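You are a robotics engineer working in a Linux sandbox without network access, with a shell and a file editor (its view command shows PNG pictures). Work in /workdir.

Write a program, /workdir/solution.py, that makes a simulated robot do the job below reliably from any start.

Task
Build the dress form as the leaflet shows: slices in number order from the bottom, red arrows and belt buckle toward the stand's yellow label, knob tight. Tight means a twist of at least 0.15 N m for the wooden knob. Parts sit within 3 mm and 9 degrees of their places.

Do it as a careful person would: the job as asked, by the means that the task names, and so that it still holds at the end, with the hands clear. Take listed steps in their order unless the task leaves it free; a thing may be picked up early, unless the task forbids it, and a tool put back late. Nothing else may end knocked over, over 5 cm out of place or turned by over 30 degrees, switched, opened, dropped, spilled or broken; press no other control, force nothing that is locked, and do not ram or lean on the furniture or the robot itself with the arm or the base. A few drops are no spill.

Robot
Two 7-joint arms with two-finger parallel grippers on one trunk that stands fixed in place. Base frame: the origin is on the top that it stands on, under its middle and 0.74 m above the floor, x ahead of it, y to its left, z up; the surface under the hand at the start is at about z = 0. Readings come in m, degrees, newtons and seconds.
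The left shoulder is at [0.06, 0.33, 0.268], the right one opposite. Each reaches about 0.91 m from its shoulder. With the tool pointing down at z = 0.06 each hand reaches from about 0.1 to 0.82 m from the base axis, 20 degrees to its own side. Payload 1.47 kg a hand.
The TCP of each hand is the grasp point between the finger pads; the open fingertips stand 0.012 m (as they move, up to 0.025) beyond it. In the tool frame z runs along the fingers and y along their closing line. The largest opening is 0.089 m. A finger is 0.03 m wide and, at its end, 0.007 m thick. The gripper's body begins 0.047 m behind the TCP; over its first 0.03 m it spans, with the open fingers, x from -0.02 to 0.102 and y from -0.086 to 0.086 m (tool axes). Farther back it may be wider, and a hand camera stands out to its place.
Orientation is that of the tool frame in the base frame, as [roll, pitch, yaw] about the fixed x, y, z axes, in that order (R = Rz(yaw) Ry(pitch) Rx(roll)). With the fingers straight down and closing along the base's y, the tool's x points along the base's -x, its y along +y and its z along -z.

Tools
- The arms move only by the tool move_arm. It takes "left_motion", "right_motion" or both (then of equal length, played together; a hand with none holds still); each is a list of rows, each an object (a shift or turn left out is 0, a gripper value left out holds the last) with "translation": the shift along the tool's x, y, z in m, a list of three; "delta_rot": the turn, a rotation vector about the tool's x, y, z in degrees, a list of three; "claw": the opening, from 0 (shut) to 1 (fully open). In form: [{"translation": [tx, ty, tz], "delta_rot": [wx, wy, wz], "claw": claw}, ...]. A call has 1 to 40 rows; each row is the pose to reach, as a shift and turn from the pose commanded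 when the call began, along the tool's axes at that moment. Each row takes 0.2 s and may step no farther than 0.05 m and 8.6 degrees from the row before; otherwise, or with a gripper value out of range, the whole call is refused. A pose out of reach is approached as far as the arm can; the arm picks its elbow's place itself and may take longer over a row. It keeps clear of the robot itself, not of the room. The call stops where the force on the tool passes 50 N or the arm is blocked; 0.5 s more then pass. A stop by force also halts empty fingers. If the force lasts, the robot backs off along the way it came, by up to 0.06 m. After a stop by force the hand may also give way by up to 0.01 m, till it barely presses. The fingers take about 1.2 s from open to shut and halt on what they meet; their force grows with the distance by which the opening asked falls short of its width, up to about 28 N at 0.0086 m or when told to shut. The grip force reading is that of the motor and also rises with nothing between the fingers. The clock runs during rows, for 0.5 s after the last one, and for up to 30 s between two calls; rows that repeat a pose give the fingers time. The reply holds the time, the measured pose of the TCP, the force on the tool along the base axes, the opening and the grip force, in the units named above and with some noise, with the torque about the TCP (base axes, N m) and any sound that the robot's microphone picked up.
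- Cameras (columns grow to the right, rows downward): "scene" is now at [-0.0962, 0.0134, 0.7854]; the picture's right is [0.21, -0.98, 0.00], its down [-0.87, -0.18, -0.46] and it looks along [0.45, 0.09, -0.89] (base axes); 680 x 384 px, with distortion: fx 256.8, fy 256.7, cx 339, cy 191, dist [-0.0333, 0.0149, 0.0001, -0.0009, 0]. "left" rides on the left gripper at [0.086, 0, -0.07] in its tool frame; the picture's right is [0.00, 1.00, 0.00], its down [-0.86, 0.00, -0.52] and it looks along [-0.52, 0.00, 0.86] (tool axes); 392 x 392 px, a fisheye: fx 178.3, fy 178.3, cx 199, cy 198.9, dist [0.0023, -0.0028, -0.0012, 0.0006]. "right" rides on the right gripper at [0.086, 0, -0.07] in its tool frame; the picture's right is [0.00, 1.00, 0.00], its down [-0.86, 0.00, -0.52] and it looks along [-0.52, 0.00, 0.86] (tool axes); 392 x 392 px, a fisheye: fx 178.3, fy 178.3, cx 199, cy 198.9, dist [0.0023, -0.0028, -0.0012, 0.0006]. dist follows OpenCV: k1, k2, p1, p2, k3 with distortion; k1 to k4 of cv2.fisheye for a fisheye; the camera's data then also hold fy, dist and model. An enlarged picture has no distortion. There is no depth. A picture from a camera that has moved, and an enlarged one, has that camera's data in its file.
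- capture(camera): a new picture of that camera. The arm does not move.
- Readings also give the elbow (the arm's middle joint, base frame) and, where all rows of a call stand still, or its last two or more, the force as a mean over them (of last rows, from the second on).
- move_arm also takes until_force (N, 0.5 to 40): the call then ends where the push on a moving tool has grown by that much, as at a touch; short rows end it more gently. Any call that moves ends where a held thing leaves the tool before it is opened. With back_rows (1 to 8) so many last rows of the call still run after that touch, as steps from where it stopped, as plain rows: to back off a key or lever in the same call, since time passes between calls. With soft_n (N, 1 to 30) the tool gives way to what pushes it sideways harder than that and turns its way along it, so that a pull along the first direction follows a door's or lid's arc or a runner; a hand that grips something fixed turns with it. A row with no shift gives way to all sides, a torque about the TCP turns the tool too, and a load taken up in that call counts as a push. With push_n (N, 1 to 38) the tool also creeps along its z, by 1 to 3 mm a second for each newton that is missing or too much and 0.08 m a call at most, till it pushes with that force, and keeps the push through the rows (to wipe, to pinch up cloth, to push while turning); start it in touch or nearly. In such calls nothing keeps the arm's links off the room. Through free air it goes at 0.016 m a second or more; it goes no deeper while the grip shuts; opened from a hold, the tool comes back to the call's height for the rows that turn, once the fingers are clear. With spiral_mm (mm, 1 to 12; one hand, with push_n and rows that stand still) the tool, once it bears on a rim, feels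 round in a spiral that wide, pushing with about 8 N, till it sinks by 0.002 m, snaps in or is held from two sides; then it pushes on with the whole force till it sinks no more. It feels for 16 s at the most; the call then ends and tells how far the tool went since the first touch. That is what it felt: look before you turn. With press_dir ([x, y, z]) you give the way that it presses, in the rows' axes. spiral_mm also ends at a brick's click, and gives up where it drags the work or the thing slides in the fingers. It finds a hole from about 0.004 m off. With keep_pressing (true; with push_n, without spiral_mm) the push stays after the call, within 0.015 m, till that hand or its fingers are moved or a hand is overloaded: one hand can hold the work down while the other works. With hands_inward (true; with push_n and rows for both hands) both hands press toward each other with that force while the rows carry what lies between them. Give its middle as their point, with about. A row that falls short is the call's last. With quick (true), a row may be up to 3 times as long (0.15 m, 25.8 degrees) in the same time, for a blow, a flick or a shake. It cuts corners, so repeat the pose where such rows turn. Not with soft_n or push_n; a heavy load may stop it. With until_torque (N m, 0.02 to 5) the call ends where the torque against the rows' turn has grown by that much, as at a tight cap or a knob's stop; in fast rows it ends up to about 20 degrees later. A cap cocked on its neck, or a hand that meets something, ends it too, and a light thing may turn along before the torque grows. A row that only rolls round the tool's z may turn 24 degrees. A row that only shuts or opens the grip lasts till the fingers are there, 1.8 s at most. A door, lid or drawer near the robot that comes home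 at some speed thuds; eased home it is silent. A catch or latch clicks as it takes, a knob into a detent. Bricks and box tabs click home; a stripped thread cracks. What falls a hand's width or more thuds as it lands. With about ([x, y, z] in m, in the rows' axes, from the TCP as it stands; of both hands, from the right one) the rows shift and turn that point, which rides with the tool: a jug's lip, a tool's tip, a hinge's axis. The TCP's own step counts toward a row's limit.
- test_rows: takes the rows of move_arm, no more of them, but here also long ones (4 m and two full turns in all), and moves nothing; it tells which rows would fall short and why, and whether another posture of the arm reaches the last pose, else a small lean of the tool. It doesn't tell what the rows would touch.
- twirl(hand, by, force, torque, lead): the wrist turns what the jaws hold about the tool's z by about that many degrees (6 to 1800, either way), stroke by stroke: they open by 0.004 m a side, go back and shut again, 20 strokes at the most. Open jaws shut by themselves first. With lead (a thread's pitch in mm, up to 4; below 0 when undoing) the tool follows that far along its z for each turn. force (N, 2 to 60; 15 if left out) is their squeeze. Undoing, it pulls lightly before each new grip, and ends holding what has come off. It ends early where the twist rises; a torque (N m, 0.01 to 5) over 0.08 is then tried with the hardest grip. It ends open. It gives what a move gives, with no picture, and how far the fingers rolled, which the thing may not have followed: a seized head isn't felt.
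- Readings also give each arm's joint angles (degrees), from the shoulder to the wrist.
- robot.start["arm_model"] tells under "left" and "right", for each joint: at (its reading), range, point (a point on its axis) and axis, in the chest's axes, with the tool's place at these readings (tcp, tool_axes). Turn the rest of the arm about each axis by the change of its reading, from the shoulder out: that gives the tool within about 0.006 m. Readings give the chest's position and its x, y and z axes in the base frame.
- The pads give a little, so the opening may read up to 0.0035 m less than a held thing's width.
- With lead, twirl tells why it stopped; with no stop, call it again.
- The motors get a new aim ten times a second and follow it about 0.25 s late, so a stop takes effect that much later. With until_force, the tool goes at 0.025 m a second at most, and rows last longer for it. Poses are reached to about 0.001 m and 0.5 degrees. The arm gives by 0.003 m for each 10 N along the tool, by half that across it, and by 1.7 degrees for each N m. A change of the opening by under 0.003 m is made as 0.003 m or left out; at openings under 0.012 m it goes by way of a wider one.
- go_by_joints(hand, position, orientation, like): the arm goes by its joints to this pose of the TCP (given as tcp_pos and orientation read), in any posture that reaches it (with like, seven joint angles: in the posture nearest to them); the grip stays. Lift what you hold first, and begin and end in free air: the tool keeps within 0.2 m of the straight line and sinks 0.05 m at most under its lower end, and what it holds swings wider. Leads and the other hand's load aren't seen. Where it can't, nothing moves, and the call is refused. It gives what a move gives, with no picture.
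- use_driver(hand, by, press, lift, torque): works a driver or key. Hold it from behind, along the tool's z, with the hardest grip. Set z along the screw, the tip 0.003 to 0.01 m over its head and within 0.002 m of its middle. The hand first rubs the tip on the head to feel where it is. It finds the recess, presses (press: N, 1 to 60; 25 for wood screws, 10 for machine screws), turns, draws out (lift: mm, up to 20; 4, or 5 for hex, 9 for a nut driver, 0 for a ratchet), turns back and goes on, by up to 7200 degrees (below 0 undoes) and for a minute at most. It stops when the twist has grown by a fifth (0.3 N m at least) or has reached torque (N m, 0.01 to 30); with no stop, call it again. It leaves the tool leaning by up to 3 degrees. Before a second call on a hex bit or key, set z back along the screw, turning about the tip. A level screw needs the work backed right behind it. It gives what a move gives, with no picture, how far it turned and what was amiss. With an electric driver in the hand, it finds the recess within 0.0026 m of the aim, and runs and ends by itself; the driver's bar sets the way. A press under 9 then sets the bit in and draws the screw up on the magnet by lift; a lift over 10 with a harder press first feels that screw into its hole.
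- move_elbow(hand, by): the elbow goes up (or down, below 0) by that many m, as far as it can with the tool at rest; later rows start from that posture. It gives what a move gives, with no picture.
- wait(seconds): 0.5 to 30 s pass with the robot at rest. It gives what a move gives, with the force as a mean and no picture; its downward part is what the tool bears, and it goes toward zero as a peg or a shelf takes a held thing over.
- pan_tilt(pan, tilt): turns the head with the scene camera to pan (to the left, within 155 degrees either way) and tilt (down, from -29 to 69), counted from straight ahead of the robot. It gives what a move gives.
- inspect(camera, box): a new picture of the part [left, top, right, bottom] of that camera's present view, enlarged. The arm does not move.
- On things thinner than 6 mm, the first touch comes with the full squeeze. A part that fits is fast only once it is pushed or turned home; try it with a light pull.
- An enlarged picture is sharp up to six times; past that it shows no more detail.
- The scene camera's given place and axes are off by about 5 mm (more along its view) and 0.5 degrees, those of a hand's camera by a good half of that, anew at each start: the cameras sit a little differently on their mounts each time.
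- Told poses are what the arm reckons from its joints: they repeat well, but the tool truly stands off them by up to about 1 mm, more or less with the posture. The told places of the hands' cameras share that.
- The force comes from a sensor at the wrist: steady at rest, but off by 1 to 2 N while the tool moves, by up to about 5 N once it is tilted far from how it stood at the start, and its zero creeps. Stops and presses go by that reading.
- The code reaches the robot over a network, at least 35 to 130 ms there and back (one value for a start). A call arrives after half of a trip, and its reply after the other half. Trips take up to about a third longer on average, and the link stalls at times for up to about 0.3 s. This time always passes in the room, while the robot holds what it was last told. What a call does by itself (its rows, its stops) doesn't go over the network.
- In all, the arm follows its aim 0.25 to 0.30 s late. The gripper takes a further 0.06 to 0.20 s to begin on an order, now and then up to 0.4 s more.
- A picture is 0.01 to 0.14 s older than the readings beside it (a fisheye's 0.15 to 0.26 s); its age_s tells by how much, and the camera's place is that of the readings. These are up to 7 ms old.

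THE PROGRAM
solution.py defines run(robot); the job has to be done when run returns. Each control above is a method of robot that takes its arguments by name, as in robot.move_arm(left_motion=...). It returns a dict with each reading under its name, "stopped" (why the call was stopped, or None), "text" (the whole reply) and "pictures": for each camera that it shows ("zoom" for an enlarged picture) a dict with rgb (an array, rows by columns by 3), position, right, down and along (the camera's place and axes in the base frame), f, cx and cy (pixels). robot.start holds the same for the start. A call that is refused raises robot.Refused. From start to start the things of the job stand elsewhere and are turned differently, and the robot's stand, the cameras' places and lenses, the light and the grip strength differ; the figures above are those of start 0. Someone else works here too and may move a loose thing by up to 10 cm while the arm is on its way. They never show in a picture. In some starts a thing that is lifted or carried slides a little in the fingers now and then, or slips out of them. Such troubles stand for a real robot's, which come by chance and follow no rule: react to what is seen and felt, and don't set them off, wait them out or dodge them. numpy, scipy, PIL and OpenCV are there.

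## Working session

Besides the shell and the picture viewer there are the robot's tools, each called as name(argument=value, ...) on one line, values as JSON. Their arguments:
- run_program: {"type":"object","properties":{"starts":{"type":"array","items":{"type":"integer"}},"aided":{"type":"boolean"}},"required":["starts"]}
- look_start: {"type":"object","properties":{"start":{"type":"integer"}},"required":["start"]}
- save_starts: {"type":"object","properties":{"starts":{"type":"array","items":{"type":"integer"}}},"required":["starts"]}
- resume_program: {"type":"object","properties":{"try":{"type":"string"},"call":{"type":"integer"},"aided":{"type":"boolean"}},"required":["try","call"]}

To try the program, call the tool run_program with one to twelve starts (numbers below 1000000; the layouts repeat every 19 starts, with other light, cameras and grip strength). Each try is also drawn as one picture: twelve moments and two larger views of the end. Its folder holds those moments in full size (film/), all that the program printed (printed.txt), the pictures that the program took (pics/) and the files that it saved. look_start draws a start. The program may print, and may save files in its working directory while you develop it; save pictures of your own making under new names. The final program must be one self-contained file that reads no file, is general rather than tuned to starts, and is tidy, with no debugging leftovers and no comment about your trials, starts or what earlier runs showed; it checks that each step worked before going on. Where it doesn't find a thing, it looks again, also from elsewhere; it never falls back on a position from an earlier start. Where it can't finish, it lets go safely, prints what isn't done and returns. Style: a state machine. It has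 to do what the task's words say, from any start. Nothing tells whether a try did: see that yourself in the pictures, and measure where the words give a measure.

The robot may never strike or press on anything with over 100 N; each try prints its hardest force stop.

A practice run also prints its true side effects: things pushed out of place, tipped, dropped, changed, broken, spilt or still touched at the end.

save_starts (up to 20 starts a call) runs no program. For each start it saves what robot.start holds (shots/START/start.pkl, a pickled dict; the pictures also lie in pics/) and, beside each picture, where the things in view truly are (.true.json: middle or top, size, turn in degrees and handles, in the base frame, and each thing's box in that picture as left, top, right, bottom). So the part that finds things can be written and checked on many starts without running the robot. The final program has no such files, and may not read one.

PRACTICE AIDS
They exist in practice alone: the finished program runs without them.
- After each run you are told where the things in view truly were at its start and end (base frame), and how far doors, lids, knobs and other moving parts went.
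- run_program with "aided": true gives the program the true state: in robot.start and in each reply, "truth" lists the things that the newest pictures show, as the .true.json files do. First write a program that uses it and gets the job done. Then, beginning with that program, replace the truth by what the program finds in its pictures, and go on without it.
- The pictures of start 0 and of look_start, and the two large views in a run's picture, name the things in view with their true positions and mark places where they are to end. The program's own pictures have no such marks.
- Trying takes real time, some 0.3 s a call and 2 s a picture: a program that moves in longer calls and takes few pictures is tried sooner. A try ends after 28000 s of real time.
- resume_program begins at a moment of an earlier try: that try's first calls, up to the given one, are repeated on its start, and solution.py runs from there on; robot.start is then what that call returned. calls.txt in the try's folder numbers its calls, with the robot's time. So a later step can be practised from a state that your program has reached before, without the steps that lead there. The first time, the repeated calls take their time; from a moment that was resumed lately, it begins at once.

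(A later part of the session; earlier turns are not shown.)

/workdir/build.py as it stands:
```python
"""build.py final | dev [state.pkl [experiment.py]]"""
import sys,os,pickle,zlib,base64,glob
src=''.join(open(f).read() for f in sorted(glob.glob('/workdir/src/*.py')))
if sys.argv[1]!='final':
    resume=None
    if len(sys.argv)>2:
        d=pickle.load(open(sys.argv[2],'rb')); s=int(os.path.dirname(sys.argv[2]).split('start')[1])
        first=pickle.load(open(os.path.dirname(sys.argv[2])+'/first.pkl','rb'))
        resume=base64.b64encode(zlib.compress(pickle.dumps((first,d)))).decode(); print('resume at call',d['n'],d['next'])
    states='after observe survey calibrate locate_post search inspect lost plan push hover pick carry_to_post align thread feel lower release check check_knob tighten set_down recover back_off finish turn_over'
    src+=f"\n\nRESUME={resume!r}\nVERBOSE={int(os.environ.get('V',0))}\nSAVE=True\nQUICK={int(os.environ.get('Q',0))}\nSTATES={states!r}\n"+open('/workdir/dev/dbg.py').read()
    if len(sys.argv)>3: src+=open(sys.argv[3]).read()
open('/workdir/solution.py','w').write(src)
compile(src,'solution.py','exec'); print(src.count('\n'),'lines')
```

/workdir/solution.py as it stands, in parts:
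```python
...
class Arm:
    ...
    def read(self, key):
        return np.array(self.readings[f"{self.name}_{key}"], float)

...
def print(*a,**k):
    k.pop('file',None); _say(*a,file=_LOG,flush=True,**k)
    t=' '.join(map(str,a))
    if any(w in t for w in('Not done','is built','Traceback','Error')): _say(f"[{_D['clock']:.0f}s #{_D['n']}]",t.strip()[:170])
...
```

View /workdir/view/a.png

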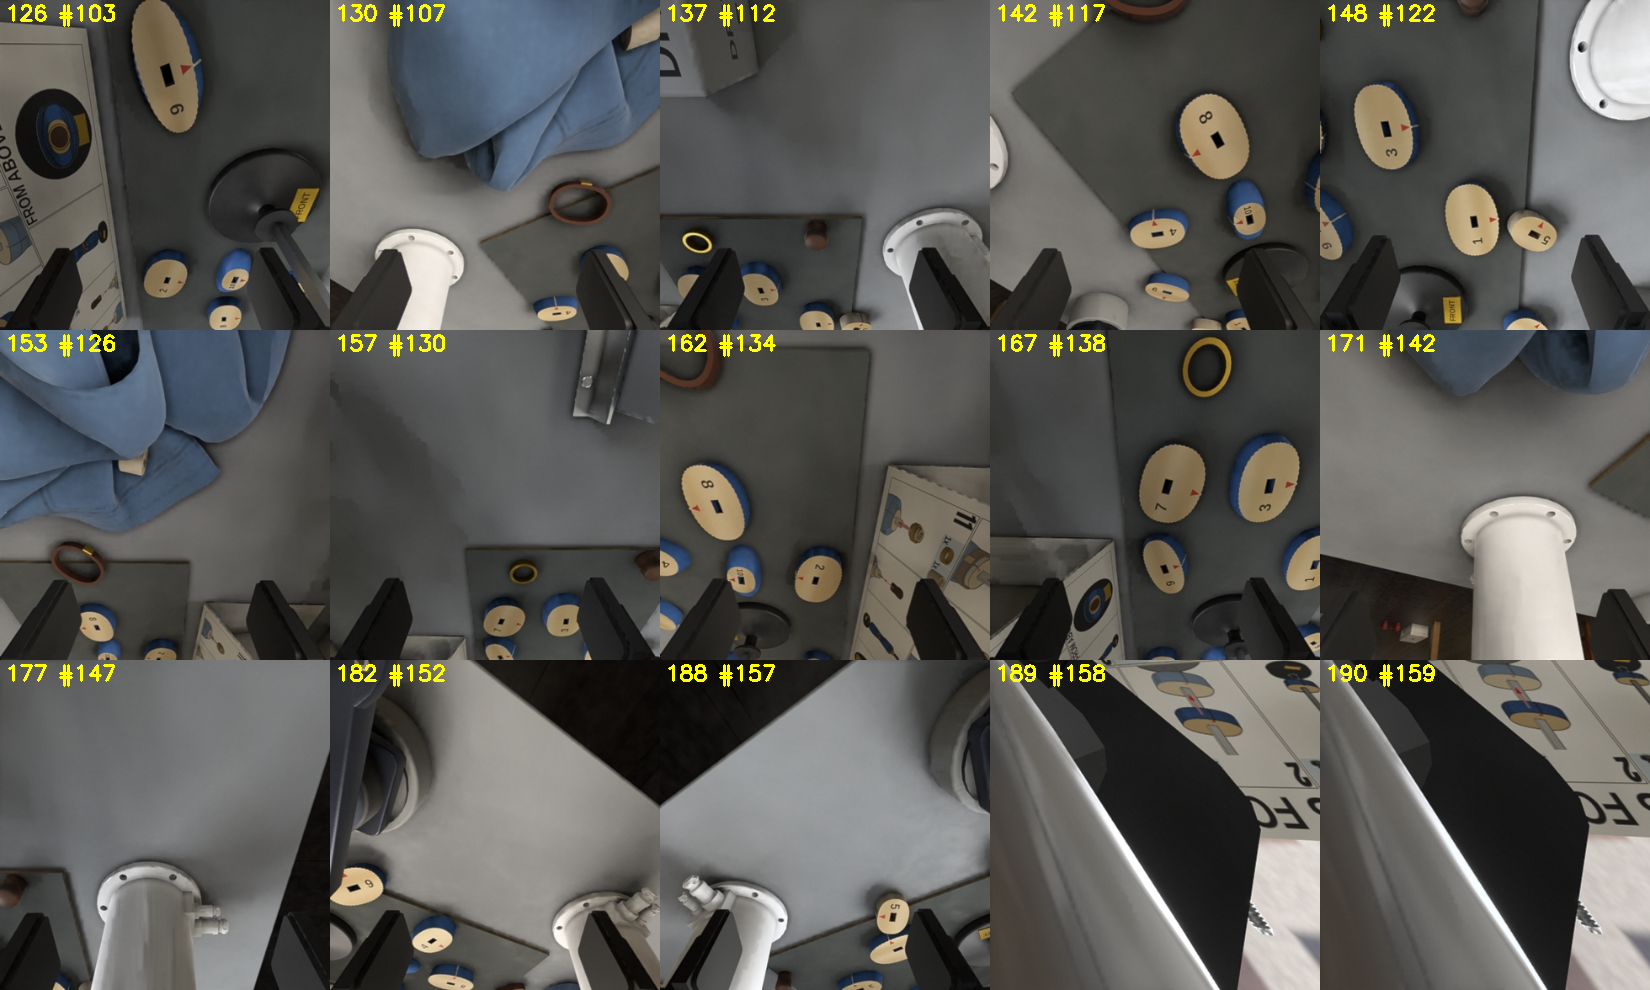

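```bash
cd /workdir; python build.py final; awk 'length>120' solution.py | wc -l; diff final_036.py solution.py; cp solution.py final_038.py; cp -r src src_038; md5sum solution.py
```

```text
1791 lines
0
5a6
> import warnings
691a693
> FISHEYE_RIM = np.radians(62)
712c714
<         """Where directions in the camera's frame fall in its whole picture."""
---
>         """Where directions in the camera's frame fall in its whole picture; on a fisheye's rim if beyond it."""
715c717
<             bent = np.arctan2(off_axis, rays[:, 2])
---
>             bent = np.minimum(np.arctan2(off_axis, rays[:, 2]), FISHEYE_RIM)
851c853,854
<         euler = Rotation.from_matrix(pose[:3, :3]).as_euler("xyz", degrees=True)
---
>         with warnings.catch_warnings(action="ignore"):  # A level hand has many sets of angles, and any will do.
>             euler = Rotation.from_matrix(pose[:3, :3]).as_euler("xyz", degrees=True)
989a993,998
>     def free_length(self, side):
>         """How far to one side of the board's middle other people's things begin, or the due part has strayed."""
>         part = self.parts.get(self.due)
>         strayed = side * carry(inv(self.board), part.place)[0] + part.shape.size[0] / 2 if part else 0
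>         return np.clip(strayed, 0.455, 0.53)
> 
1003,1004c1012,1014
<             room.add_solid([(board[:3, :3] @ (-1.2 * side, 0, 1), carry(board, (side * 0.455, 0, 0))), (UP, 0.3 * UP)])
<             room.add_solid([(-side * board[:3, 0], carry(board, (side * 0.485, 0, 0))), (UP, 0.125 * UP)])
---
>             end, outward = carry(board, (side * self.free_length(side), 0, 0)), side * board[:3, 0]
>             room.add_solid([(UP - 1.2 * outward, end), (UP, 0.3 * UP)])
>             room.add_solid([(-outward, end + 0.03 * outward), (UP, 0.125 * UP)])
1038a1049
> OVERLAP = 0.004  # The fingers cover at least this much of a part's height where it is widest.
1101c1112,1113
<             tool = base @ level((0, 0, 0), heading) @ frame((np.sign(lean) * offset, 0, lift) - corner, axes)
---
>             aside = lean and np.sign(lean) * min(offset, (size[2] - lift - OVERLAP) / np.tan(np.radians(abs(lean))))
>             tool = base @ level((0, 0, 0), heading) @ frame((aside, 0, lift) - corner, axes)
5b01f7e66f85a367402b9488af55727c  solution.py
```

run_program(starts=[87,106,84,91,76,78,79,81,83,85,90,92])

```text
start 87: the program ran to its end; ended at 926 s after 468 calls; force stops 0; side effects: none; picture: runs/038_start87/film.png
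truly, at the start (base frame, m): dress form stand middle [0.286, -0.03, 0.138], turned -90.0 degrees; hem slice middle [0.298, -0.155, 0.015], turned -81.0 degrees; thigh slice middle [0.393, 0.095, 0.015], turned -104.0 degrees; hip slice middle [0.299, -0.26, 0.015], turned -85.0 degrees; high hip slice middle [0.228, 0.219, 0.015], turned -78.0 degrees; waist slice middle [0.266, -0.373, 0.015], turned 21.0 degrees; rib slice middle [0.17, 0.067, 0.015], turned -125.0 degrees; low bust slice middle [0.387, -0.259, 0.015], turned -104.0 degrees; high bust slice middle [0.308, 0.237, 0.015], turned -91.0 degrees; chest slice middle [0.389, -0.155, 0.015], turned -72.0 degrees; shoulder slice middle [0.296, 0.095, 0.015], turned -97.0 degrees; miniature belt middle [0.401, 0.21, 0.012], turned -89.0 degrees; neck block middle [0.435, 0.314, 0.016], turned 158.0 degrees; miniature choker middle [0.037, -0.226, 0.005], turned 155.0 degrees; wooden knob middle [0.115, -0.151, 0.016], turned -5.0 degrees; dress form leaflet middle [0.565, 0.007, 0.133], turned -87.0 degrees
truly, at the end (base frame, m): dress form stand middle [0.286, -0.03, 0.138], turned -90.0 degrees; hem slice middle [0.288, -0.03, 0.065], turned -90.0 degrees; thigh slice middle [0.288, -0.03, 0.083], turned -90.0 degrees; hip slice middle [0.289, -0.03, 0.101], turned -90.0 degrees; high hip slice middle [0.288, -0.03, 0.119], turned -90.0 degrees; waist slice middle [0.286, -0.03, 0.137], turned -90.0 degrees; rib slice middle [0.285, -0.03, 0.155], turned -90.0 degrees; low bust slice middle [0.282, -0.03, 0.173], turned -90.0 degrees; high bust slice middle [0.282, -0.03, 0.191], turned -90.0 degrees; chest slice middle [0.284, -0.03, 0.209], turned -90.0 degrees; shoulder slice middle [0.286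, -0.03, 0.227], turned -90.0 degrees; miniature belt middle [0.285, -0.03, 0.134], turned -90.0 degrees; neck block middle [0.286, -0.03, 0.246], turned 90.0 degrees; miniature choker middle [0.286, -0.031, 0.24], turned 77.0 degrees; wooden knob middle [0.286, -0.03, 0.271], turned -6.0 degrees; yellow wide plug middle [0.161, -0.655, 0.006], turned -90.0 degrees
The dress form is built and its knob is tight.

start 106: the program ran to its end; ended at 974 s after 487 calls; force stops 0; side effects: none; picture: runs/038_start106/film.png
truly, at the start (base frame, m): dress form stand middle [0.286, -0.03, 0.138], turned -90.0 degrees; hem slice middle [0.298, -0.155, 0.015], turned -81.0 degrees; thigh slice middle [0.393, 0.095, 0.015], turned -104.0 degrees; hip slice middle [0.299, -0.26, 0.015], turned -85.0 degrees; high hip slice middle [0.228, 0.219, 0.015], turned -78.0 degrees; waist slice middle [0.266, -0.373, 0.015], turned 21.0 degrees; rib slice middle [0.17, 0.067, 0.015], turned -125.0 degrees; low bust slice middle [0.387, -0.259, 0.015], turned -104.0 degrees; high bust slice middle [0.308, 0.237, 0.015], turned -91.0 degrees; chest slice middle [0.389, -0.155, 0.015], turned -72.0 degrees; shoulder slice middle [0.296, 0.095, 0.015], turned -97.0 degrees; miniature belt middle [0.401, 0.21, 0.012], turned -89.0 degrees; neck block middle [0.435, 0.314, 0.016], turned 158.0 degrees; miniature choker middle [0.037, -0.226, 0.005], turned 155.0 degrees; wooden knob middle [0.115, -0.151, 0.016], turned -5.0 degrees; dress form leaflet middle [0.565, 0.007, 0.133], turned -87.0 degrees
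truly, at the end (base frame, m): dress form stand middle [0.286, -0.03, 0.138], turned -90.0 degrees; hem slice middle [0.288, -0.029, 0.065], turned -89.0 degrees; thigh slice middle [0.289, -0.03, 0.083], turned -90.0 degrees; hip slice middle [0.289, -0.029, 0.101], turned -90.0 degrees; high hip slice middle [0.288, -0.03, 0.119], turned -90.0 degrees; waist slice middle [0.286, -0.03, 0.137], turned -90.0 degrees; rib slice middle [0.285, -0.03, 0.155], turned -89.0 degrees; low bust slice middle [0.282, -0.03, 0.173], turned -89.0 degrees; high bust slice middle [0.282, -0.03, 0.191], turned -90.0 degrees; chest slice middle [0.284, -0.03, 0.209], turned -89.0 degrees; shoulder slice middle [0.286, -0.03, 0.227], turned -89.0 degrees; miniature belt middle [0.285, -0.03, 0.134], turned -89.0 degrees; neck block middle [0.286, -0.03, 0.246], turned 90.0 degrees; miniature choker middle [0.286, -0.028, 0.24], turned -147.0 degrees; wooden knob middle [0.286, -0.03, 0.271], turned -5.0 degrees; yellow wide plug middle [0.161, -0.655, 0.006], turned -90.0 degrees
The dress form is built and its knob is tight.

start 84: the program ran to its end; ended at 918 s after 452 calls; force stops 0; side effects: none; picture: runs/038_start84/film.png
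truly, at the start (base frame, m): dress form stand middle [0.336, -0.08, 0.138], turned -90.0 degrees; hem slice middle [0.348, -0.205, 0.015], turned -81.0 degrees; thigh slice middle [0.443, 0.044, 0.015], turned -104.0 degrees; hip slice middle [0.349, -0.31, 0.015], turned -85.0 degrees; high hip slice middle [0.217, -0.09, 0.015], turned 141.0 degrees; waist slice middle [0.207, -0.207, 0.015], turned -114.0 degrees; rib slice middle [0.25, 0.045, 0.015], turned -81.0 degrees; low bust slice middle [0.433, -0.339, 0.015], turned -108.0 degrees; high bust slice middle [0.342, 0.15, 0.015], turned -85.0 degrees; chest slice middle [0.439, -0.206, 0.015], turned -72.0 degrees; shoulder slice middle [0.346, 0.045, 0.015], turned -97.0 degrees; miniature belt middle [0.44, 0.15, 0.012], turned -98.0 degrees; neck block middle [0.361, 0.25, 0.016], turned -124.0 degrees; miniature choker middle [0.083, -0.217, 0.005], turned -142.0 degrees; wooden knob middle [0.266, -0.405, 0.022], turned 35.0 degrees; dress form board middle [0.346, -0.08, 0.003], turned -90.0 degrees
truly, at the end (base frame, m): dress form stand middle [0.335, -0.08, 0.138], turned -90.0 degrees; hem slice middle [0.338, -0.08, 0.065], turned -90.0 degrees; thigh slice middle [0.338, -0.08, 0.083], turned -90.0 degrees; hip slice middle [0.338, -0.08, 0.101], turned -91.0 degrees; high hip slice middle [0.337, -0.08, 0.119], turned -91.0 degrees; waist slice middle [0.335, -0.08, 0.137], turned -90.0 degrees; rib slice middle [0.335, -0.08, 0.155], turned -90.0 degrees; low bust slice middle [0.331, -0.08, 0.173], turned -91.0 degrees; high bust slice middle [0.331, -0.08, 0.191], turned -91.0 degrees; chest slice middle [0.333, -0.08, 0.209], turned -90.0 degrees; shoulder slice middle [0.335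, -0.08, 0.227], turned -90.0 degrees; miniature belt middle [0.334, -0.08, 0.134], turned -90.0 degrees; neck block middle [0.335, -0.08, 0.246], turned -90.0 degrees; miniature choker middle [0.335, -0.079, 0.24], turned -94.0 degrees; wooden knob middle [0.335, -0.08, 0.271], turned 36.0 degrees; yellow small plug middle [0.209, -0.645, 0.006], turned -90.0 degrees
The dress form is built and its knob is tight.

start 91: the program ran to its end; ended at 977 s after 475 calls; force stops 0; side effects: none; picture: runs/038_start91/film.png
truly, at the start (base frame, m): dress form stand middle [0.336, -0.08, 0.138], turned -90.0 degrees; hem slice middle [0.348, -0.205, 0.015], turned -81.0 degrees; thigh slice middle [0.443, 0.045, 0.015], turned -104.0 degrees; hip slice middle [0.349, -0.31, 0.015], turned -85.0 degrees; high hip slice middle [0.219, 0.101, 0.015], turned 141.0 degrees; waist slice middle [0.403, -0.457, 0.009], turned -44.0 degrees; rib slice middle [0.215, -0.016, 0.015], turned 84.0 degrees; low bust slice middle [0.517, -0.339, 0.012], turned 174.0 degrees; high bust slice middle [0.342, 0.15, 0.015], turned -85.0 degrees; chest slice middle [0.439, -0.205, 0.015], turned -72.0 degrees; shoulder slice middle [0.346, 0.045, 0.015], turned -97.0 degrees; miniature belt middle [0.49, 0.235, 0.011], turned -16.0 degrees; neck block middle [0.341, 0.223, 0.016], turned -150.0 degrees; miniature choker middle [0.158, -0.273, 0.005], turned 150.0 degrees; wooden knob middle [0.279, -0.366, 0.022], turned 113.0 degrees; dress form leaflet middle [0.61, -0.071, 0.133], turned -90.0 degrees
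truly, at the end (base frame, m): dress form stand middle [0.336, -0.08, 0.138], turned -90.0 degrees; hem slice middle [0.338, -0.08, 0.065], turned -90.0 degrees; thigh slice middle [0.339, -0.08, 0.083], turned -90.0 degrees; hip slice middle [0.339, -0.08, 0.101], turned -90.0 degrees; high hip slice middle [0.339, -0.08, 0.119], turned -90.0 degrees; waist slice middle [0.337, -0.08, 0.137], turned -90.0 degrees; rib slice middle [0.336, -0.08, 0.155], turned -90.0 degrees; low bust slice middle [0.333, -0.08, 0.173], turned -91.0 degrees; high bust slice middle [0.333, -0.08, 0.191], turned -90.0 degrees; chest slice middle [0.335, -0.08, 0.209], turned -90.0 degrees; shoulder slice middle [0.337, -0.08, 0.227], turned -90.0 degrees; miniature belt middle [0.336, -0.08, 0.134], turned -90.0 degrees; neck block middle [0.337, -0.08, 0.246], turned -90.0 degrees; miniature choker middle [0.337, -0.079, 0.24], turned -151.0 degrees; wooden knob middle [0.336, -0.08, 0.271], turned 109.0 degrees; yellow small plug middle [0.209, -0.645, 0.006], turned -90.0 degrees
The dress form is built and its knob is tight.

start 76: the program ran to its end; ended at 978 s after 485 calls; force stops 0; side effects: none; picture: runs/038_start76/film.png
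truly, at the start (base frame, m): dress form stand middle [0.286, 0.07, 0.138], turned -90.0 degrees; hem slice middle [0.298, -0.055, 0.015], turned -81.0 degrees; thigh slice middle [0.393, 0.194, 0.015], turned -104.0 degrees; hip slice middle [0.299, -0.16, 0.015], turned -85.0 degrees; high hip slice middle [0.203, 0.301, 0.015], turned -72.0 degrees; waist slice middle [0.176, 0.027, 0.015], turned 36.0 degrees; rib slice middle [0.247, 0.431, 0.013], turned 176.0 degrees; low bust slice middle [0.389, -0.182, 0.015], turned 67.0 degrees; high bust slice middle [0.166, 0.18, 0.015], turned 99.0 degrees; chest slice middle [0.389, -0.056, 0.015], turned -72.0 degrees; shoulder slice middle [0.296, 0.195, 0.015], turned -97.0 degrees; miniature belt middle [0.3, 0.347, 0.012], turned 161.0 degrees; neck block middle [0.43, 0.4, 0.016], turned 42.0 degrees; miniature choker middle [0.21, -0.247, 0.011], turned 163.0 degrees; wooden knob middle [0.128, -0.081, 0.016], turned 34.0 degrees; dress form leaflet middle [0.551, 0.08, 0.133], turned -91.0 degrees
truly, at the end (base frame, m): dress form stand middle [0.286, 0.07, 0.138], turned -90.0 degrees; hem slice middle [0.289, 0.07, 0.065], turned -90.0 degrees; thigh slice middle [0.289, 0.07, 0.083], turned -90.0 degrees; hip slice middle [0.29, 0.07, 0.101], turned -90.0 degrees; high hip slice middle [0.288, 0.07, 0.119], turned -90.0 degrees; waist slice middle [0.287, 0.07, 0.137], turned -88.0 degrees; rib slice middle [0.286, 0.07, 0.155], turned -90.0 degrees; low bust slice middle [0.282, 0.07, 0.173], turned -90.0 degrees; high bust slice middle [0.283, 0.07, 0.191], turned -90.0 degrees; chest slice middle [0.284, 0.071, 0.209], turned -90.0 degrees; shoulder slice middle [0.287, 0.07, 0.227], turned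 -90.0 degrees; miniature belt middle [0.286, 0.07, 0.134], turned -86.0 degrees; neck block middle [0.287, 0.07, 0.246], turned 90.0 degrees; miniature choker middle [0.287, 0.07, 0.24], turned 165.0 degrees; wooden knob middle [0.286, 0.07, 0.271], turned 35.0 degrees; wiring chart middle [0.4, -0.81, 0.172], turned -90.0 degrees
The dress form is built and its knob is tight.

start 78: the program ran to its end; ended at 997 s after 501 calls; force stops 0; side effects: none; picture: runs/038_start78/film.png
truly, at the start (base frame, m): dress form stand middle [0.286, 0.07, 0.138], turned -90.0 degrees; hem slice middle [0.298, -0.055, 0.015], turned -81.0 degrees; thigh slice middle [0.393, 0.194, 0.015], turned -104.0 degrees; hip slice middle [0.299, -0.16, 0.015], turned -85.0 degrees; high hip slice middle [0.255, 0.42, 0.015], turned -1.0 degrees; waist slice middle [0.165, -0.025, 0.015], turned 166.0 degrees; rib slice middle [0.259, 0.301, 0.015], turned 102.0 degrees; low bust slice middle [0.387, -0.159, 0.015], turned -104.0 degrees; high bust slice middle [0.153, 0.085, 0.015], turned -33.0 degrees; chest slice middle [0.389, -0.056, 0.015], turned -72.0 degrees; shoulder slice middle [0.296, 0.195, 0.015], turned -97.0 degrees; miniature belt middle [0.401, 0.337, 0.012], turned 3.0 degrees; neck block middle [0.411, 0.407, 0.016], turned -14.0 degrees; miniature choker middle [0.294, -0.318, 0.005], turned 62.0 degrees; wooden knob middle [0.227, -0.147, 0.022], turned 113.0 degrees; dress form leaflet middle [0.555, 0.132, 0.133], turned -89.0 degrees
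truly, at the end (base frame, m): dress form stand middle [0.286, 0.07, 0.138], turned -90.0 degrees; hem slice middle [0.289, 0.07, 0.065], turned -90.0 degrees; thigh slice middle [0.289, 0.07, 0.083], turned -90.0 degrees; hip slice middle [0.29, 0.07, 0.101], turned -89.0 degrees; high hip slice middle [0.289, 0.07, 0.119], turned -90.0 degrees; waist slice middle [0.286, 0.07, 0.137], turned -92.0 degrees; rib slice middle [0.286, 0.07, 0.155], turned -90.0 degrees; low bust slice middle [0.283, 0.07, 0.173], turned -90.0 degrees; high bust slice middle [0.283, 0.07, 0.191], turned -90.0 degrees; chest slice middle [0.285, 0.07, 0.209], turned -90.0 degrees; shoulder slice middle [0.287, 0.07, 0.227], turned -90.0 degrees; miniature belt middle [0.285, 0.07, 0.134], turned -95.0 degrees; neck block middle [0.287, 0.07, 0.246], turned -90.0 degrees; miniature choker middle [0.287, 0.07, 0.24], turned 56.0 degrees; wooden knob middle [0.286, 0.07, 0.271], turned 108.0 degrees; wiring chart middle [0.4, -0.81, 0.172], turned -90.0 degrees
The dress form is built and its knob is tight.

start 79: the program ran to its end; ended at 1138 s after 606 calls; force stops 0; side effects: none; picture: runs/038_start79/film.png
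truly, at the start (base frame, m): dress form stand middle [0.336, -0.08, 0.138], turned -90.0 degrees; hem slice middle [0.348, -0.205, 0.015], turned -81.0 degrees; thigh slice middle [0.443, 0.045, 0.015], turned -104.0 degrees; hip slice middle [0.333, -0.331, 0.015], turned 100.0 degrees; high hip slice middle [0.211, 0.173, 0.015], turned 120.0 degrees; waist slice middle [0.132, -0.219, 0.009], turned -15.0 degrees; rib slice middle [0.216, 0.029, 0.015], turned -30.0 degrees; low bust slice middle [0.437, -0.309, 0.015], turned -104.0 degrees; high bust slice middle [0.342, 0.15, 0.015], turned -85.0 degrees; chest slice middle [0.439, -0.205, 0.015], turned -72.0 degrees; shoulder slice middle [0.346, 0.045, 0.015], turned -97.0 degrees; miniature belt middle [0.489, 0.193, 0.011], turned -82.0 degrees; neck block middle [0.411, 0.227, 0.016], turned -66.0 degrees; miniature choker middle [0.355, -0.414, 0.011], turned -102.0 degrees; wooden knob middle [0.225, -0.253, 0.022], turned 6.0 degrees; dress form leaflet middle [0.609, -0.162, 0.133], turned -89.0 degrees
truly, at the end (base frame, m): dress form stand middle [0.335, -0.081, 0.138], turned -90.0 degrees; hem slice middle [0.337, -0.081, 0.065], turned -90.0 degrees; thigh slice middle [0.338, -0.081, 0.083], turned -90.0 degrees; hip slice middle [0.338, -0.081, 0.101], turned -90.0 degrees; high hip slice middle [0.337, -0.081, 0.119], turned -90.0 degrees; waist slice middle [0.335, -0.081, 0.137], turned -91.0 degrees; rib slice middle [0.334, -0.081, 0.155], turned -90.0 degrees; low bust slice middle [0.331, -0.081, 0.173], turned -90.0 degrees; high bust slice middle [0.331, -0.081, 0.191], turned -90.0 degrees; chest slice middle [0.333, -0.081, 0.209], turned -90.0 degrees; shoulder slice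 middle [0.335, -0.081, 0.227], turned -90.0 degrees; miniature belt middle [0.334, -0.081, 0.134], turned -89.0 degrees; neck block middle [0.335, -0.081, 0.246], turned -90.0 degrees; miniature choker middle [0.335, -0.08, 0.24], turned -102.0 degrees; wooden knob middle [0.335, -0.081, 0.271], turned -5.0 degrees; yellow small plug middle [0.209, -0.645, 0.006], turned -90.0 degrees
The dress form is built and its knob is tight.

start 81: the program ran to its end; ended at 1226 s after 669 calls; force stops 0; side effects: none; picture: runs/038_start81/film.png
truly, at the start (base frame, m): dress form stand middle [0.336, -0.08, 0.138], turned -90.0 degrees; hem slice middle [0.348, -0.205, 0.015], turned -81.0 degrees; thigh slice middle [0.443, 0.045, 0.015], turned -104.0 degrees; hip slice middle [0.349, -0.31, 0.015], turned -85.0 degrees; high hip slice middle [0.253, 0.151, 0.015], turned -72.0 degrees; waist slice middle [0.27, -0.416, 0.015], turned 177.0 degrees; rib slice middle [0.212, 0.015, 0.015], turned 73.0 degrees; low bust slice middle [0.437, -0.309, 0.015], turned -104.0 degrees; high bust slice middle [0.342, 0.15, 0.015], turned -85.0 degrees; chest slice middle [0.439, -0.205, 0.015], turned -72.0 degrees; shoulder slice middle [0.346, 0.045, 0.015], turned -97.0 degrees; miniature belt middle [0.44, 0.15, 0.012], turned -98.0 degrees; neck block middle [0.367, 0.278, 0.014], turned 75.0 degrees; miniature choker middle [0.303, -0.478, 0.005], turned 133.0 degrees; wooden knob middle [0.434, -0.407, 0.022], turned 78.0 degrees; dress form leaflet middle [0.609, 0.011, 0.133], turned -90.0 degrees
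truly, at the end (base frame, m): dress form stand middle [0.336, -0.08, 0.138], turned -90.0 degrees; hem slice middle [0.339, -0.079, 0.065], turned -89.0 degrees; thigh slice middle [0.339, -0.079, 0.083], turned -90.0 degrees; hip slice middle [0.34, -0.08, 0.101], turned -89.0 degrees; high hip slice middle [0.339, -0.079, 0.119], turned -90.0 degrees; rib slice middle [0.336, -0.079, 0.155], turned -90.0 degrees; low bust slice middle [0.333, -0.079, 0.173], turned -89.0 degrees; high bust slice middle [0.333, -0.079, 0.191], turned -90.0 degrees; chest slice middle [0.335, -0.079, 0.209], turned -90.0 degrees; shoulder slice middle [0.336, -0.08, 0.227], turned -90.0 degrees; miniature belt middle [0.336, -0.079, 0.134], turned -90.0 degrees; neck block middle [0.336, -0.079, 0.246], turned 90.0 degrees; miniature choker middle [0.337, -0.079, 0.24], turned 136.0 degrees; wooden knob middle [0.336, -0.08, 0.271], turned 74.0 degrees; yellow small plug middle [0.209, -0.645, 0.006], turned -90.0 degrees; yellow wide plug middle [0.211, -0.705, 0.006], turned -90.0 degrees
The dress form is built and its knob is tight.

start 83: the program ran to its end; ended at 896 s after 466 calls; force stops 0; side effects: none; picture: runs/038_start83/film.png
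truly, at the start (base frame, m): dress form stand middle [0.286, 0.07, 0.138], turned -90.0 degrees; hem slice middle [0.298, -0.055, 0.015], turned -81.0 degrees; thigh slice middle [0.375, 0.221, 0.015], turned 78.0 degrees; hip slice middle [0.299, -0.16, 0.015], turned -85.0 degrees; high hip slice middle [0.203, 0.301, 0.015], turned -72.0 degrees; waist slice middle [0.216, -0.102, 0.015], turned -47.0 degrees; rib slice middle [0.218, 0.191, 0.015], turned 59.0 degrees; low bust slice middle [0.39, -0.174, 0.015], turned -92.0 degrees; high bust slice middle [0.264, 0.404, 0.015], turned -91.0 degrees; chest slice middle [0.389, -0.055, 0.015], turned -72.0 degrees; shoulder slice middle [0.296, 0.195, 0.015], turned -97.0 degrees; miniature belt middle [0.413, 0.331, 0.012], turned 155.0 degrees; neck block middle [0.286, 0.333, 0.016], turned -107.0 degrees; miniature choker middle [0.388, -0.264, 0.011], turned -164.0 degrees; wooden knob middle [0.119, -0.183, 0.016], turned 127.0 degrees; dress form leaflet middle [0.546, -0.005, 0.133], turned -90.0 degrees
truly, at the end (base frame, m): dress form stand middle [0.286, 0.07, 0.138], turned -90.0 degrees; hem slice middle [0.288, 0.07, 0.065], turned -90.0 degrees; thigh slice middle [0.289, 0.07, 0.083], turned -89.0 degrees; hip slice middle [0.289, 0.07, 0.101], turned -91.0 degrees; high hip slice middle [0.288, 0.07, 0.119], turned -91.0 degrees; waist slice middle [0.286, 0.07, 0.137], turned -91.0 degrees; rib slice middle [0.285, 0.07, 0.155], turned -91.0 degrees; low bust slice middle [0.282, 0.07, 0.173], turned -91.0 degrees; high bust slice middle [0.282, 0.07, 0.191], turned -90.0 degrees; chest slice middle [0.284, 0.07, 0.209], turned -91.0 degrees; shoulder slice middle [0.286, 0.07,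 0.227], turned -91.0 degrees; miniature belt middle [0.285, 0.069, 0.134], turned -92.0 degrees; neck block middle [0.286, 0.07, 0.246], turned -91.0 degrees; miniature choker middle [0.286, 0.07, 0.24], turned -165.0 degrees; wooden knob middle [0.286, 0.07, 0.271], turned 123.0 degrees; wiring chart middle [0.4, -0.81, 0.172], turned -90.0 degrees
The dress form is built and its knob is tight.

start 85: the program ran to its end; ended at 939 s after 463 calls; force stops 0; side effects: none; picture: runs/038_start85/film.png
truly, at the start (base frame, m): dress form stand middle [0.336, -0.08, 0.138], turned -90.0 degrees; hem slice middle [0.348, -0.205, 0.015], turned -81.0 degrees; thigh slice middle [0.437, 0.077, 0.015], turned 95.0 degrees; hip slice middle [0.349, -0.31, 0.015], turned -85.0 degrees; high hip slice middle [0.231, 0.033, 0.015], turned 173.0 degrees; waist slice middle [0.209, -0.167, 0.015], turned 4.0 degrees; rib slice middle [0.232, -0.064, 0.015], turned -89.0 degrees; low bust slice middle [0.437, -0.309, 0.015], turned -104.0 degrees; high bust slice middle [0.342, 0.15, 0.015], turned -85.0 degrees; chest slice middle [0.439, -0.205, 0.015], turned -72.0 degrees; shoulder slice middle [0.346, 0.045, 0.015], turned -97.0 degrees; miniature belt middle [0.295, 0.253, 0.012], turned 86.0 degrees; neck block middle [0.494, 0.221, 0.014], turned 109.0 degrees; miniature choker middle [0.295, -0.418, 0.011], turned -101.0 degrees; wooden knob middle [0.128, -0.228, 0.016], turned 175.0 degrees; dress form board middle [0.346, -0.08, 0.003], turned -90.0 degrees
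truly, at the end (base frame, m): dress form stand middle [0.336, -0.08, 0.138], turned -90.0 degrees; hem slice middle [0.339, -0.081, 0.065], turned -90.0 degrees; thigh slice middle [0.339, -0.081, 0.083], turned -90.0 degrees; hip slice middle [0.34, -0.08, 0.101], turned -90.0 degrees; high hip slice middle [0.338, -0.08, 0.119], turned -90.0 degrees; waist slice middle [0.337, -0.08, 0.137], turned -91.0 degrees; rib slice middle [0.336, -0.08, 0.155], turned -90.0 degrees; low bust slice middle [0.333, -0.08, 0.173], turned -90.0 degrees; high bust slice middle [0.333, -0.08, 0.191], turned -90.0 degrees; chest slice middle [0.335, -0.08, 0.209], turned -90.0 degrees; shoulder slice middle [0.337, -0.08, 0.227], turned -90.0 degrees; miniature belt middle [0.336, -0.081, 0.134], turned -91.0 degrees; neck block middle [0.336, -0.08, 0.246], turned 89.0 degrees; miniature choker middle [0.337, -0.079, 0.24], turned -85.0 degrees; wooden knob middle [0.336, -0.08, 0.271], turned -147.0 degrees; yellow small plug middle [0.209, -0.645, 0.006], turned -90.0 degrees
The dress form is built and its knob is tight.

start 90: the program ran to its end; ended at 1083 s after 562 calls; force stops 0; side effects: none; picture: runs/038_start90/film.png
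truly, at the start (base frame, m): dress form stand middle [0.336, 0.02, 0.138], turned -90.0 degrees; hem slice middle [0.348, -0.105, 0.015], turned -81.0 degrees; thigh slice middle [0.443, 0.145, 0.015], turned -104.0 degrees; hip slice middle [0.349, -0.21, 0.015], turned -85.0 degrees; high hip slice middle [0.258, 0.22, 0.015], turned 101.0 degrees; waist slice middle [0.266, -0.148, 0.015], turned 42.0 degrees; rib slice middle [0.208, 0.106, 0.015], turned -58.0 degrees; low bust slice middle [0.437, -0.209, 0.015], turned -104.0 degrees; high bust slice middle [0.342, 0.25, 0.015], turned -85.0 degrees; chest slice middle [0.439, -0.105, 0.015], turned -72.0 degrees; shoulder slice middle [0.346, 0.145, 0.015], turned -97.0 degrees; miniature belt middle [0.432, 0.29, 0.012], turned -99.0 degrees; neck block middle [0.315, 0.367, 0.016], turned 77.0 degrees; miniature choker middle [0.426, -0.378, 0.005], turned -147.0 degrees; wooden knob middle [0.098, -0.188, 0.016], turned -13.0 degrees; dress form leaflet middle [0.618, 0.013, 0.133], turned -92.0 degrees
truly, at the end (base frame, m): dress form stand middle [0.336, 0.02, 0.138], turned -90.0 degrees; hem slice middle [0.338, 0.02, 0.065], turned -90.0 degrees; thigh slice middle [0.338, 0.02, 0.083], turned -90.0 degrees; hip slice middle [0.339, 0.019, 0.101], turned -90.0 degrees; high hip slice middle [0.338, 0.02, 0.119], turned -90.0 degrees; waist slice middle [0.336, 0.02, 0.137], turned -90.0 degrees; rib slice middle [0.336, 0.02, 0.155], turned -90.0 degrees; low bust slice middle [0.332, 0.02, 0.173], turned -90.0 degrees; high bust slice middle [0.332, 0.02, 0.191], turned -90.0 degrees; chest slice middle [0.334, 0.02, 0.209], turned -90.0 degrees; shoulder slice middle [0.336, 0.02, 0.227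], turned -90.0 degrees; miniature belt middle [0.336, 0.021, 0.134], turned -90.0 degrees; neck block middle [0.336, 0.02, 0.246], turned 90.0 degrees; miniature choker middle [0.337, 0.02, 0.24], turned -143.0 degrees; wooden knob middle [0.336, 0.02, 0.271], turned -13.0 degrees; white small plug middle [0.211, -0.659, 0.006], turned -90.0 degrees
The dress form is built and its knob is tight.

start 92: the program ran to its end; ended at 995 s after 495 calls; force stops 0; side effects: none; picture: runs/038_start92/film.png
truly, at the start (base frame, m): dress form stand middle [0.336, -0.03, 0.138], turned -90.0 degrees; hem slice middle [0.348, -0.155, 0.015], turned -81.0 degrees; thigh slice middle [0.443, 0.095, 0.015], turned -104.0 degrees; hip slice middle [0.349, -0.26, 0.015], turned -85.0 degrees; high hip slice middle [0.216, 0.201, 0.015], turned -173.0 degrees; waist slice middle [0.201, -0.196, 0.014], turned 148.0 degrees; rib slice middle [0.25, 0.095, 0.015], turned -81.0 degrees; low bust slice middle [0.437, -0.259, 0.015], turned -104.0 degrees; high bust slice middle [0.342, 0.2, 0.015], turned -85.0 degrees; chest slice middle [0.439, -0.155, 0.015], turned -72.0 degrees; shoulder slice middle [0.346, 0.095, 0.015], turned -97.0 degrees; miniature belt middle [0.464, 0.291, 0.012], turned 95.0 degrees; neck block middle [0.307, 0.275, 0.016], turned -75.0 degrees; miniature choker middle [0.402, -0.428, 0.005], turned -32.0 degrees; wooden knob middle [0.29, -0.421, 0.016], turned 51.0 degrees; dress form board middle [0.346, -0.03, 0.003], turned -90.0 degrees
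truly, at the end (base frame, m): dress form stand middle [0.336, -0.03, 0.138], turned -90.0 degrees; hem slice middle [0.338, -0.03, 0.065], turned -90.0 degrees; thigh slice middle [0.339, -0.029, 0.083], turned -90.0 degrees; hip slice middle [0.339, -0.029, 0.101], turned -90.0 degrees; high hip slice middle [0.338, -0.029, 0.119], turned -90.0 degrees; waist slice middle [0.336, -0.03, 0.137], turned -90.0 degrees; rib slice middle [0.335, -0.029, 0.155], turned -90.0 degrees; low bust slice middle [0.332, -0.03, 0.173], turned -90.0 degrees; high bust slice middle [0.332, -0.03, 0.191], turned -90.0 degrees; chest slice middle [0.334, -0.03, 0.209], turned -90.0 degrees; shoulder slice middle [0.336, -0.029, 0.227], turned -90.0 degrees; miniature belt middle [0.334, -0.03, 0.134], turned -90.0 degrees; neck block middle [0.336, -0.03, 0.246], turned -90.0 degrees; miniature choker middle [0.336, -0.029, 0.24], turned -37.0 degrees; wooden knob middle [0.336, -0.03, 0.271], turned 47.0 degrees; yellow wide plug middle [0.211, -0.655, 0.006], turned -90.0 degrees
The dress form is built and its knob is tight.
```

```bash
cd /workdir; md5sum solution.py final_038.py runs/038_start92/solution.py; grep -nE "open\(|pickle|truth|start [0-9]|trial|debug" solution.py | head; for d in runs/038_*; do echo "$d surveys at: $(grep pan_tilt $d/calls.txt | cut -d' ' -f1 | tr '\n' ' ') twirls: $(grep -c twirl $d/calls.txt)"; done; python - <<'E'
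import glob
for d in sorted(glob.glob('/workdir/runs/038_*')):
    c=[l.split() for l in open(d+'/calls.txt')]
    t=[float(x[1]) for x in c]; k=[x[-1][0].upper() if x[-1]!='move_arm' else 'm' for x in c]
    for i in [i for i,x in enumerate(c) if x[-1]=='pan_tilt'][1:]:
        print(d[-8:],c[i][0],' '.join(f'{k[j]}{t[j]-t[j-1]:.1f}' for j in range(max(1,i-24),i)))
E
```

```text
5b01f7e66f85a367402b9488af55727c  solution.py
5b01f7e66f85a367402b9488af55727c  final_038.py
5b01f7e66f85a367402b9488af55727c  runs/038_start92/solution.py
runs/038_start106 surveys at: 5  twirls: 3
runs/038_start76 surveys at: 5  twirls: 3
runs/038_start78 surveys at: 5  twirls: 3
runs/038_start79 surveys at: 5  twirls: 3
runs/038_start81 surveys at: 5 95 223 250 571  twirls: 3
runs/038_start83 surveys at: 5 391  twirls: 3
runs/038_start84 surveys at: 4  twirls: 3
runs/038_start85 surveys at: 5  twirls: 3
runs/038_start87 surveys at: 5  twirls: 3
runs/038_start90 surveys at: 5 96 150 203  twirls: 3
runs/038_start91 surveys at: 5  twirls: 3
runs/038_start92 surveys at: 5  twirls: 3
_start81 95 m3.8 m1.9 m1.2 m1.0 m1.4 I0.1 m2.2 G2.6 m4.7 m1.2 I0.1 m1.4 m2.8 m2.2 m2.0 m1.0 m1.5 m2.2 m0.7 m0.8 m1.9 m1.0 m1.6 G2.9
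_start81 223 m1.2 m1.0 m1.4 m2.1 G3.3 m2.6 I0.1 m2.6 G2.4 m2.5 I0.1 m1.0 m2.8 m2.2 m2.0 m1.3 m1.4 m1.6 m0.8 m1.8 m1.1 m1.6 m1.4 G1.9
_start81 250 I0.2 I0.1 I0.1 I0.1 I0.1 I0.2 I0.1 I0.1 G4.3 m2.6 I0.1 m2.6 G2.5 m2.5 I0.1 m1.4 m2.8 m2.2 m1.8 m2.0 m1.9 m1.6 m2.0 G2.6
_start81 571 I0.0 m3.7 G1.8 m1.4 I0.1 m3.7 I0.1 m4.3 I0.1 m2.6 I0.1 m1.4 m2.8 m2.3 m1.4 m1.2 m1.4 m2.5 m2.3 m0.8 m1.6 m1.1 m1.8 G2.1
_start83 391 m1.9 m1.3 m1.5 m1.4 I0.0 m0.9 G2.8 m3.8 m1.2 I0.1 m4.3 m1.2 I0.1 m3.6 I0.0 m3.3 m1.2 I0.0 m2.8 m1.2 I0.0 I0.2 m2.0 G2.3
_start90 96 m3.0 m3.9 m1.8 m1.3 m1.0 m1.5 m1.2 I0.1 m2.1 G2.9 m5.1 m1.2 I0.1 m2.2 m2.9 m2.2 m2.0 m1.4 m0.8 m2.1 m1.6 m1.6 m2.0 G2.1
_start90 150 m0.9 m1.4 m3.6 m1.8 m1.4 m1.1 m1.4 I0.1 m1.9 G2.5 m2.4 I0.2 m0.8 m2.9 m2.2 m2.0 m1.1 m1.1 m0.9 m1.8 m1.3 m1.6 m1.9 G2.7
_start90 203 m1.3 m3.0 m3.3 m1.7 m1.3 m1.0 m1.4 I0.1 m2.0 G2.6 m3.2 I0.1 m1.5 m2.8 m2.3 m1.9 m1.1 m0.7 m0.8 m1.9 m1.4 m1.7 m1.8 G3.6
```

View /workdir/runs/038_start81/film.png

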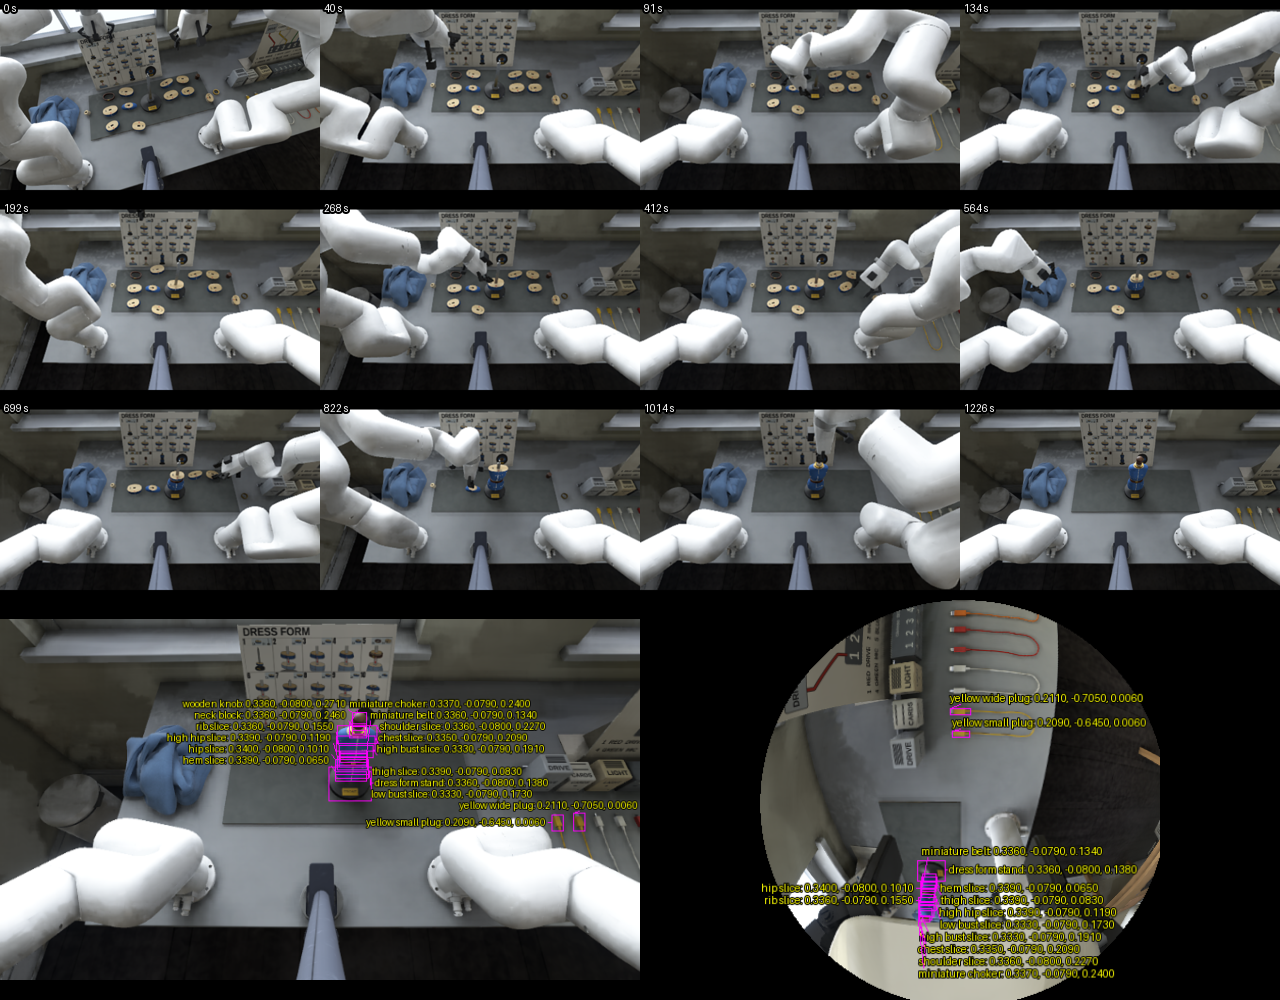

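```bash
cd /workdir && md5sum solution.py final_038.py && python3 -c "import ast;ast.parse(open('solution.py').read());print('parses')" && wc -l solution.py && (grep -nE "open\(|pickle|np\.load|imread|imwrite|truth" solution.py || echo "no file access or truth use")
```

```text
5b01f7e66f85a367402b9488af55727c  solution.py
5b01f7e66f85a367402b9488af55727c  final_038.py
parses
1791 solution.py
no file access or truth use
```

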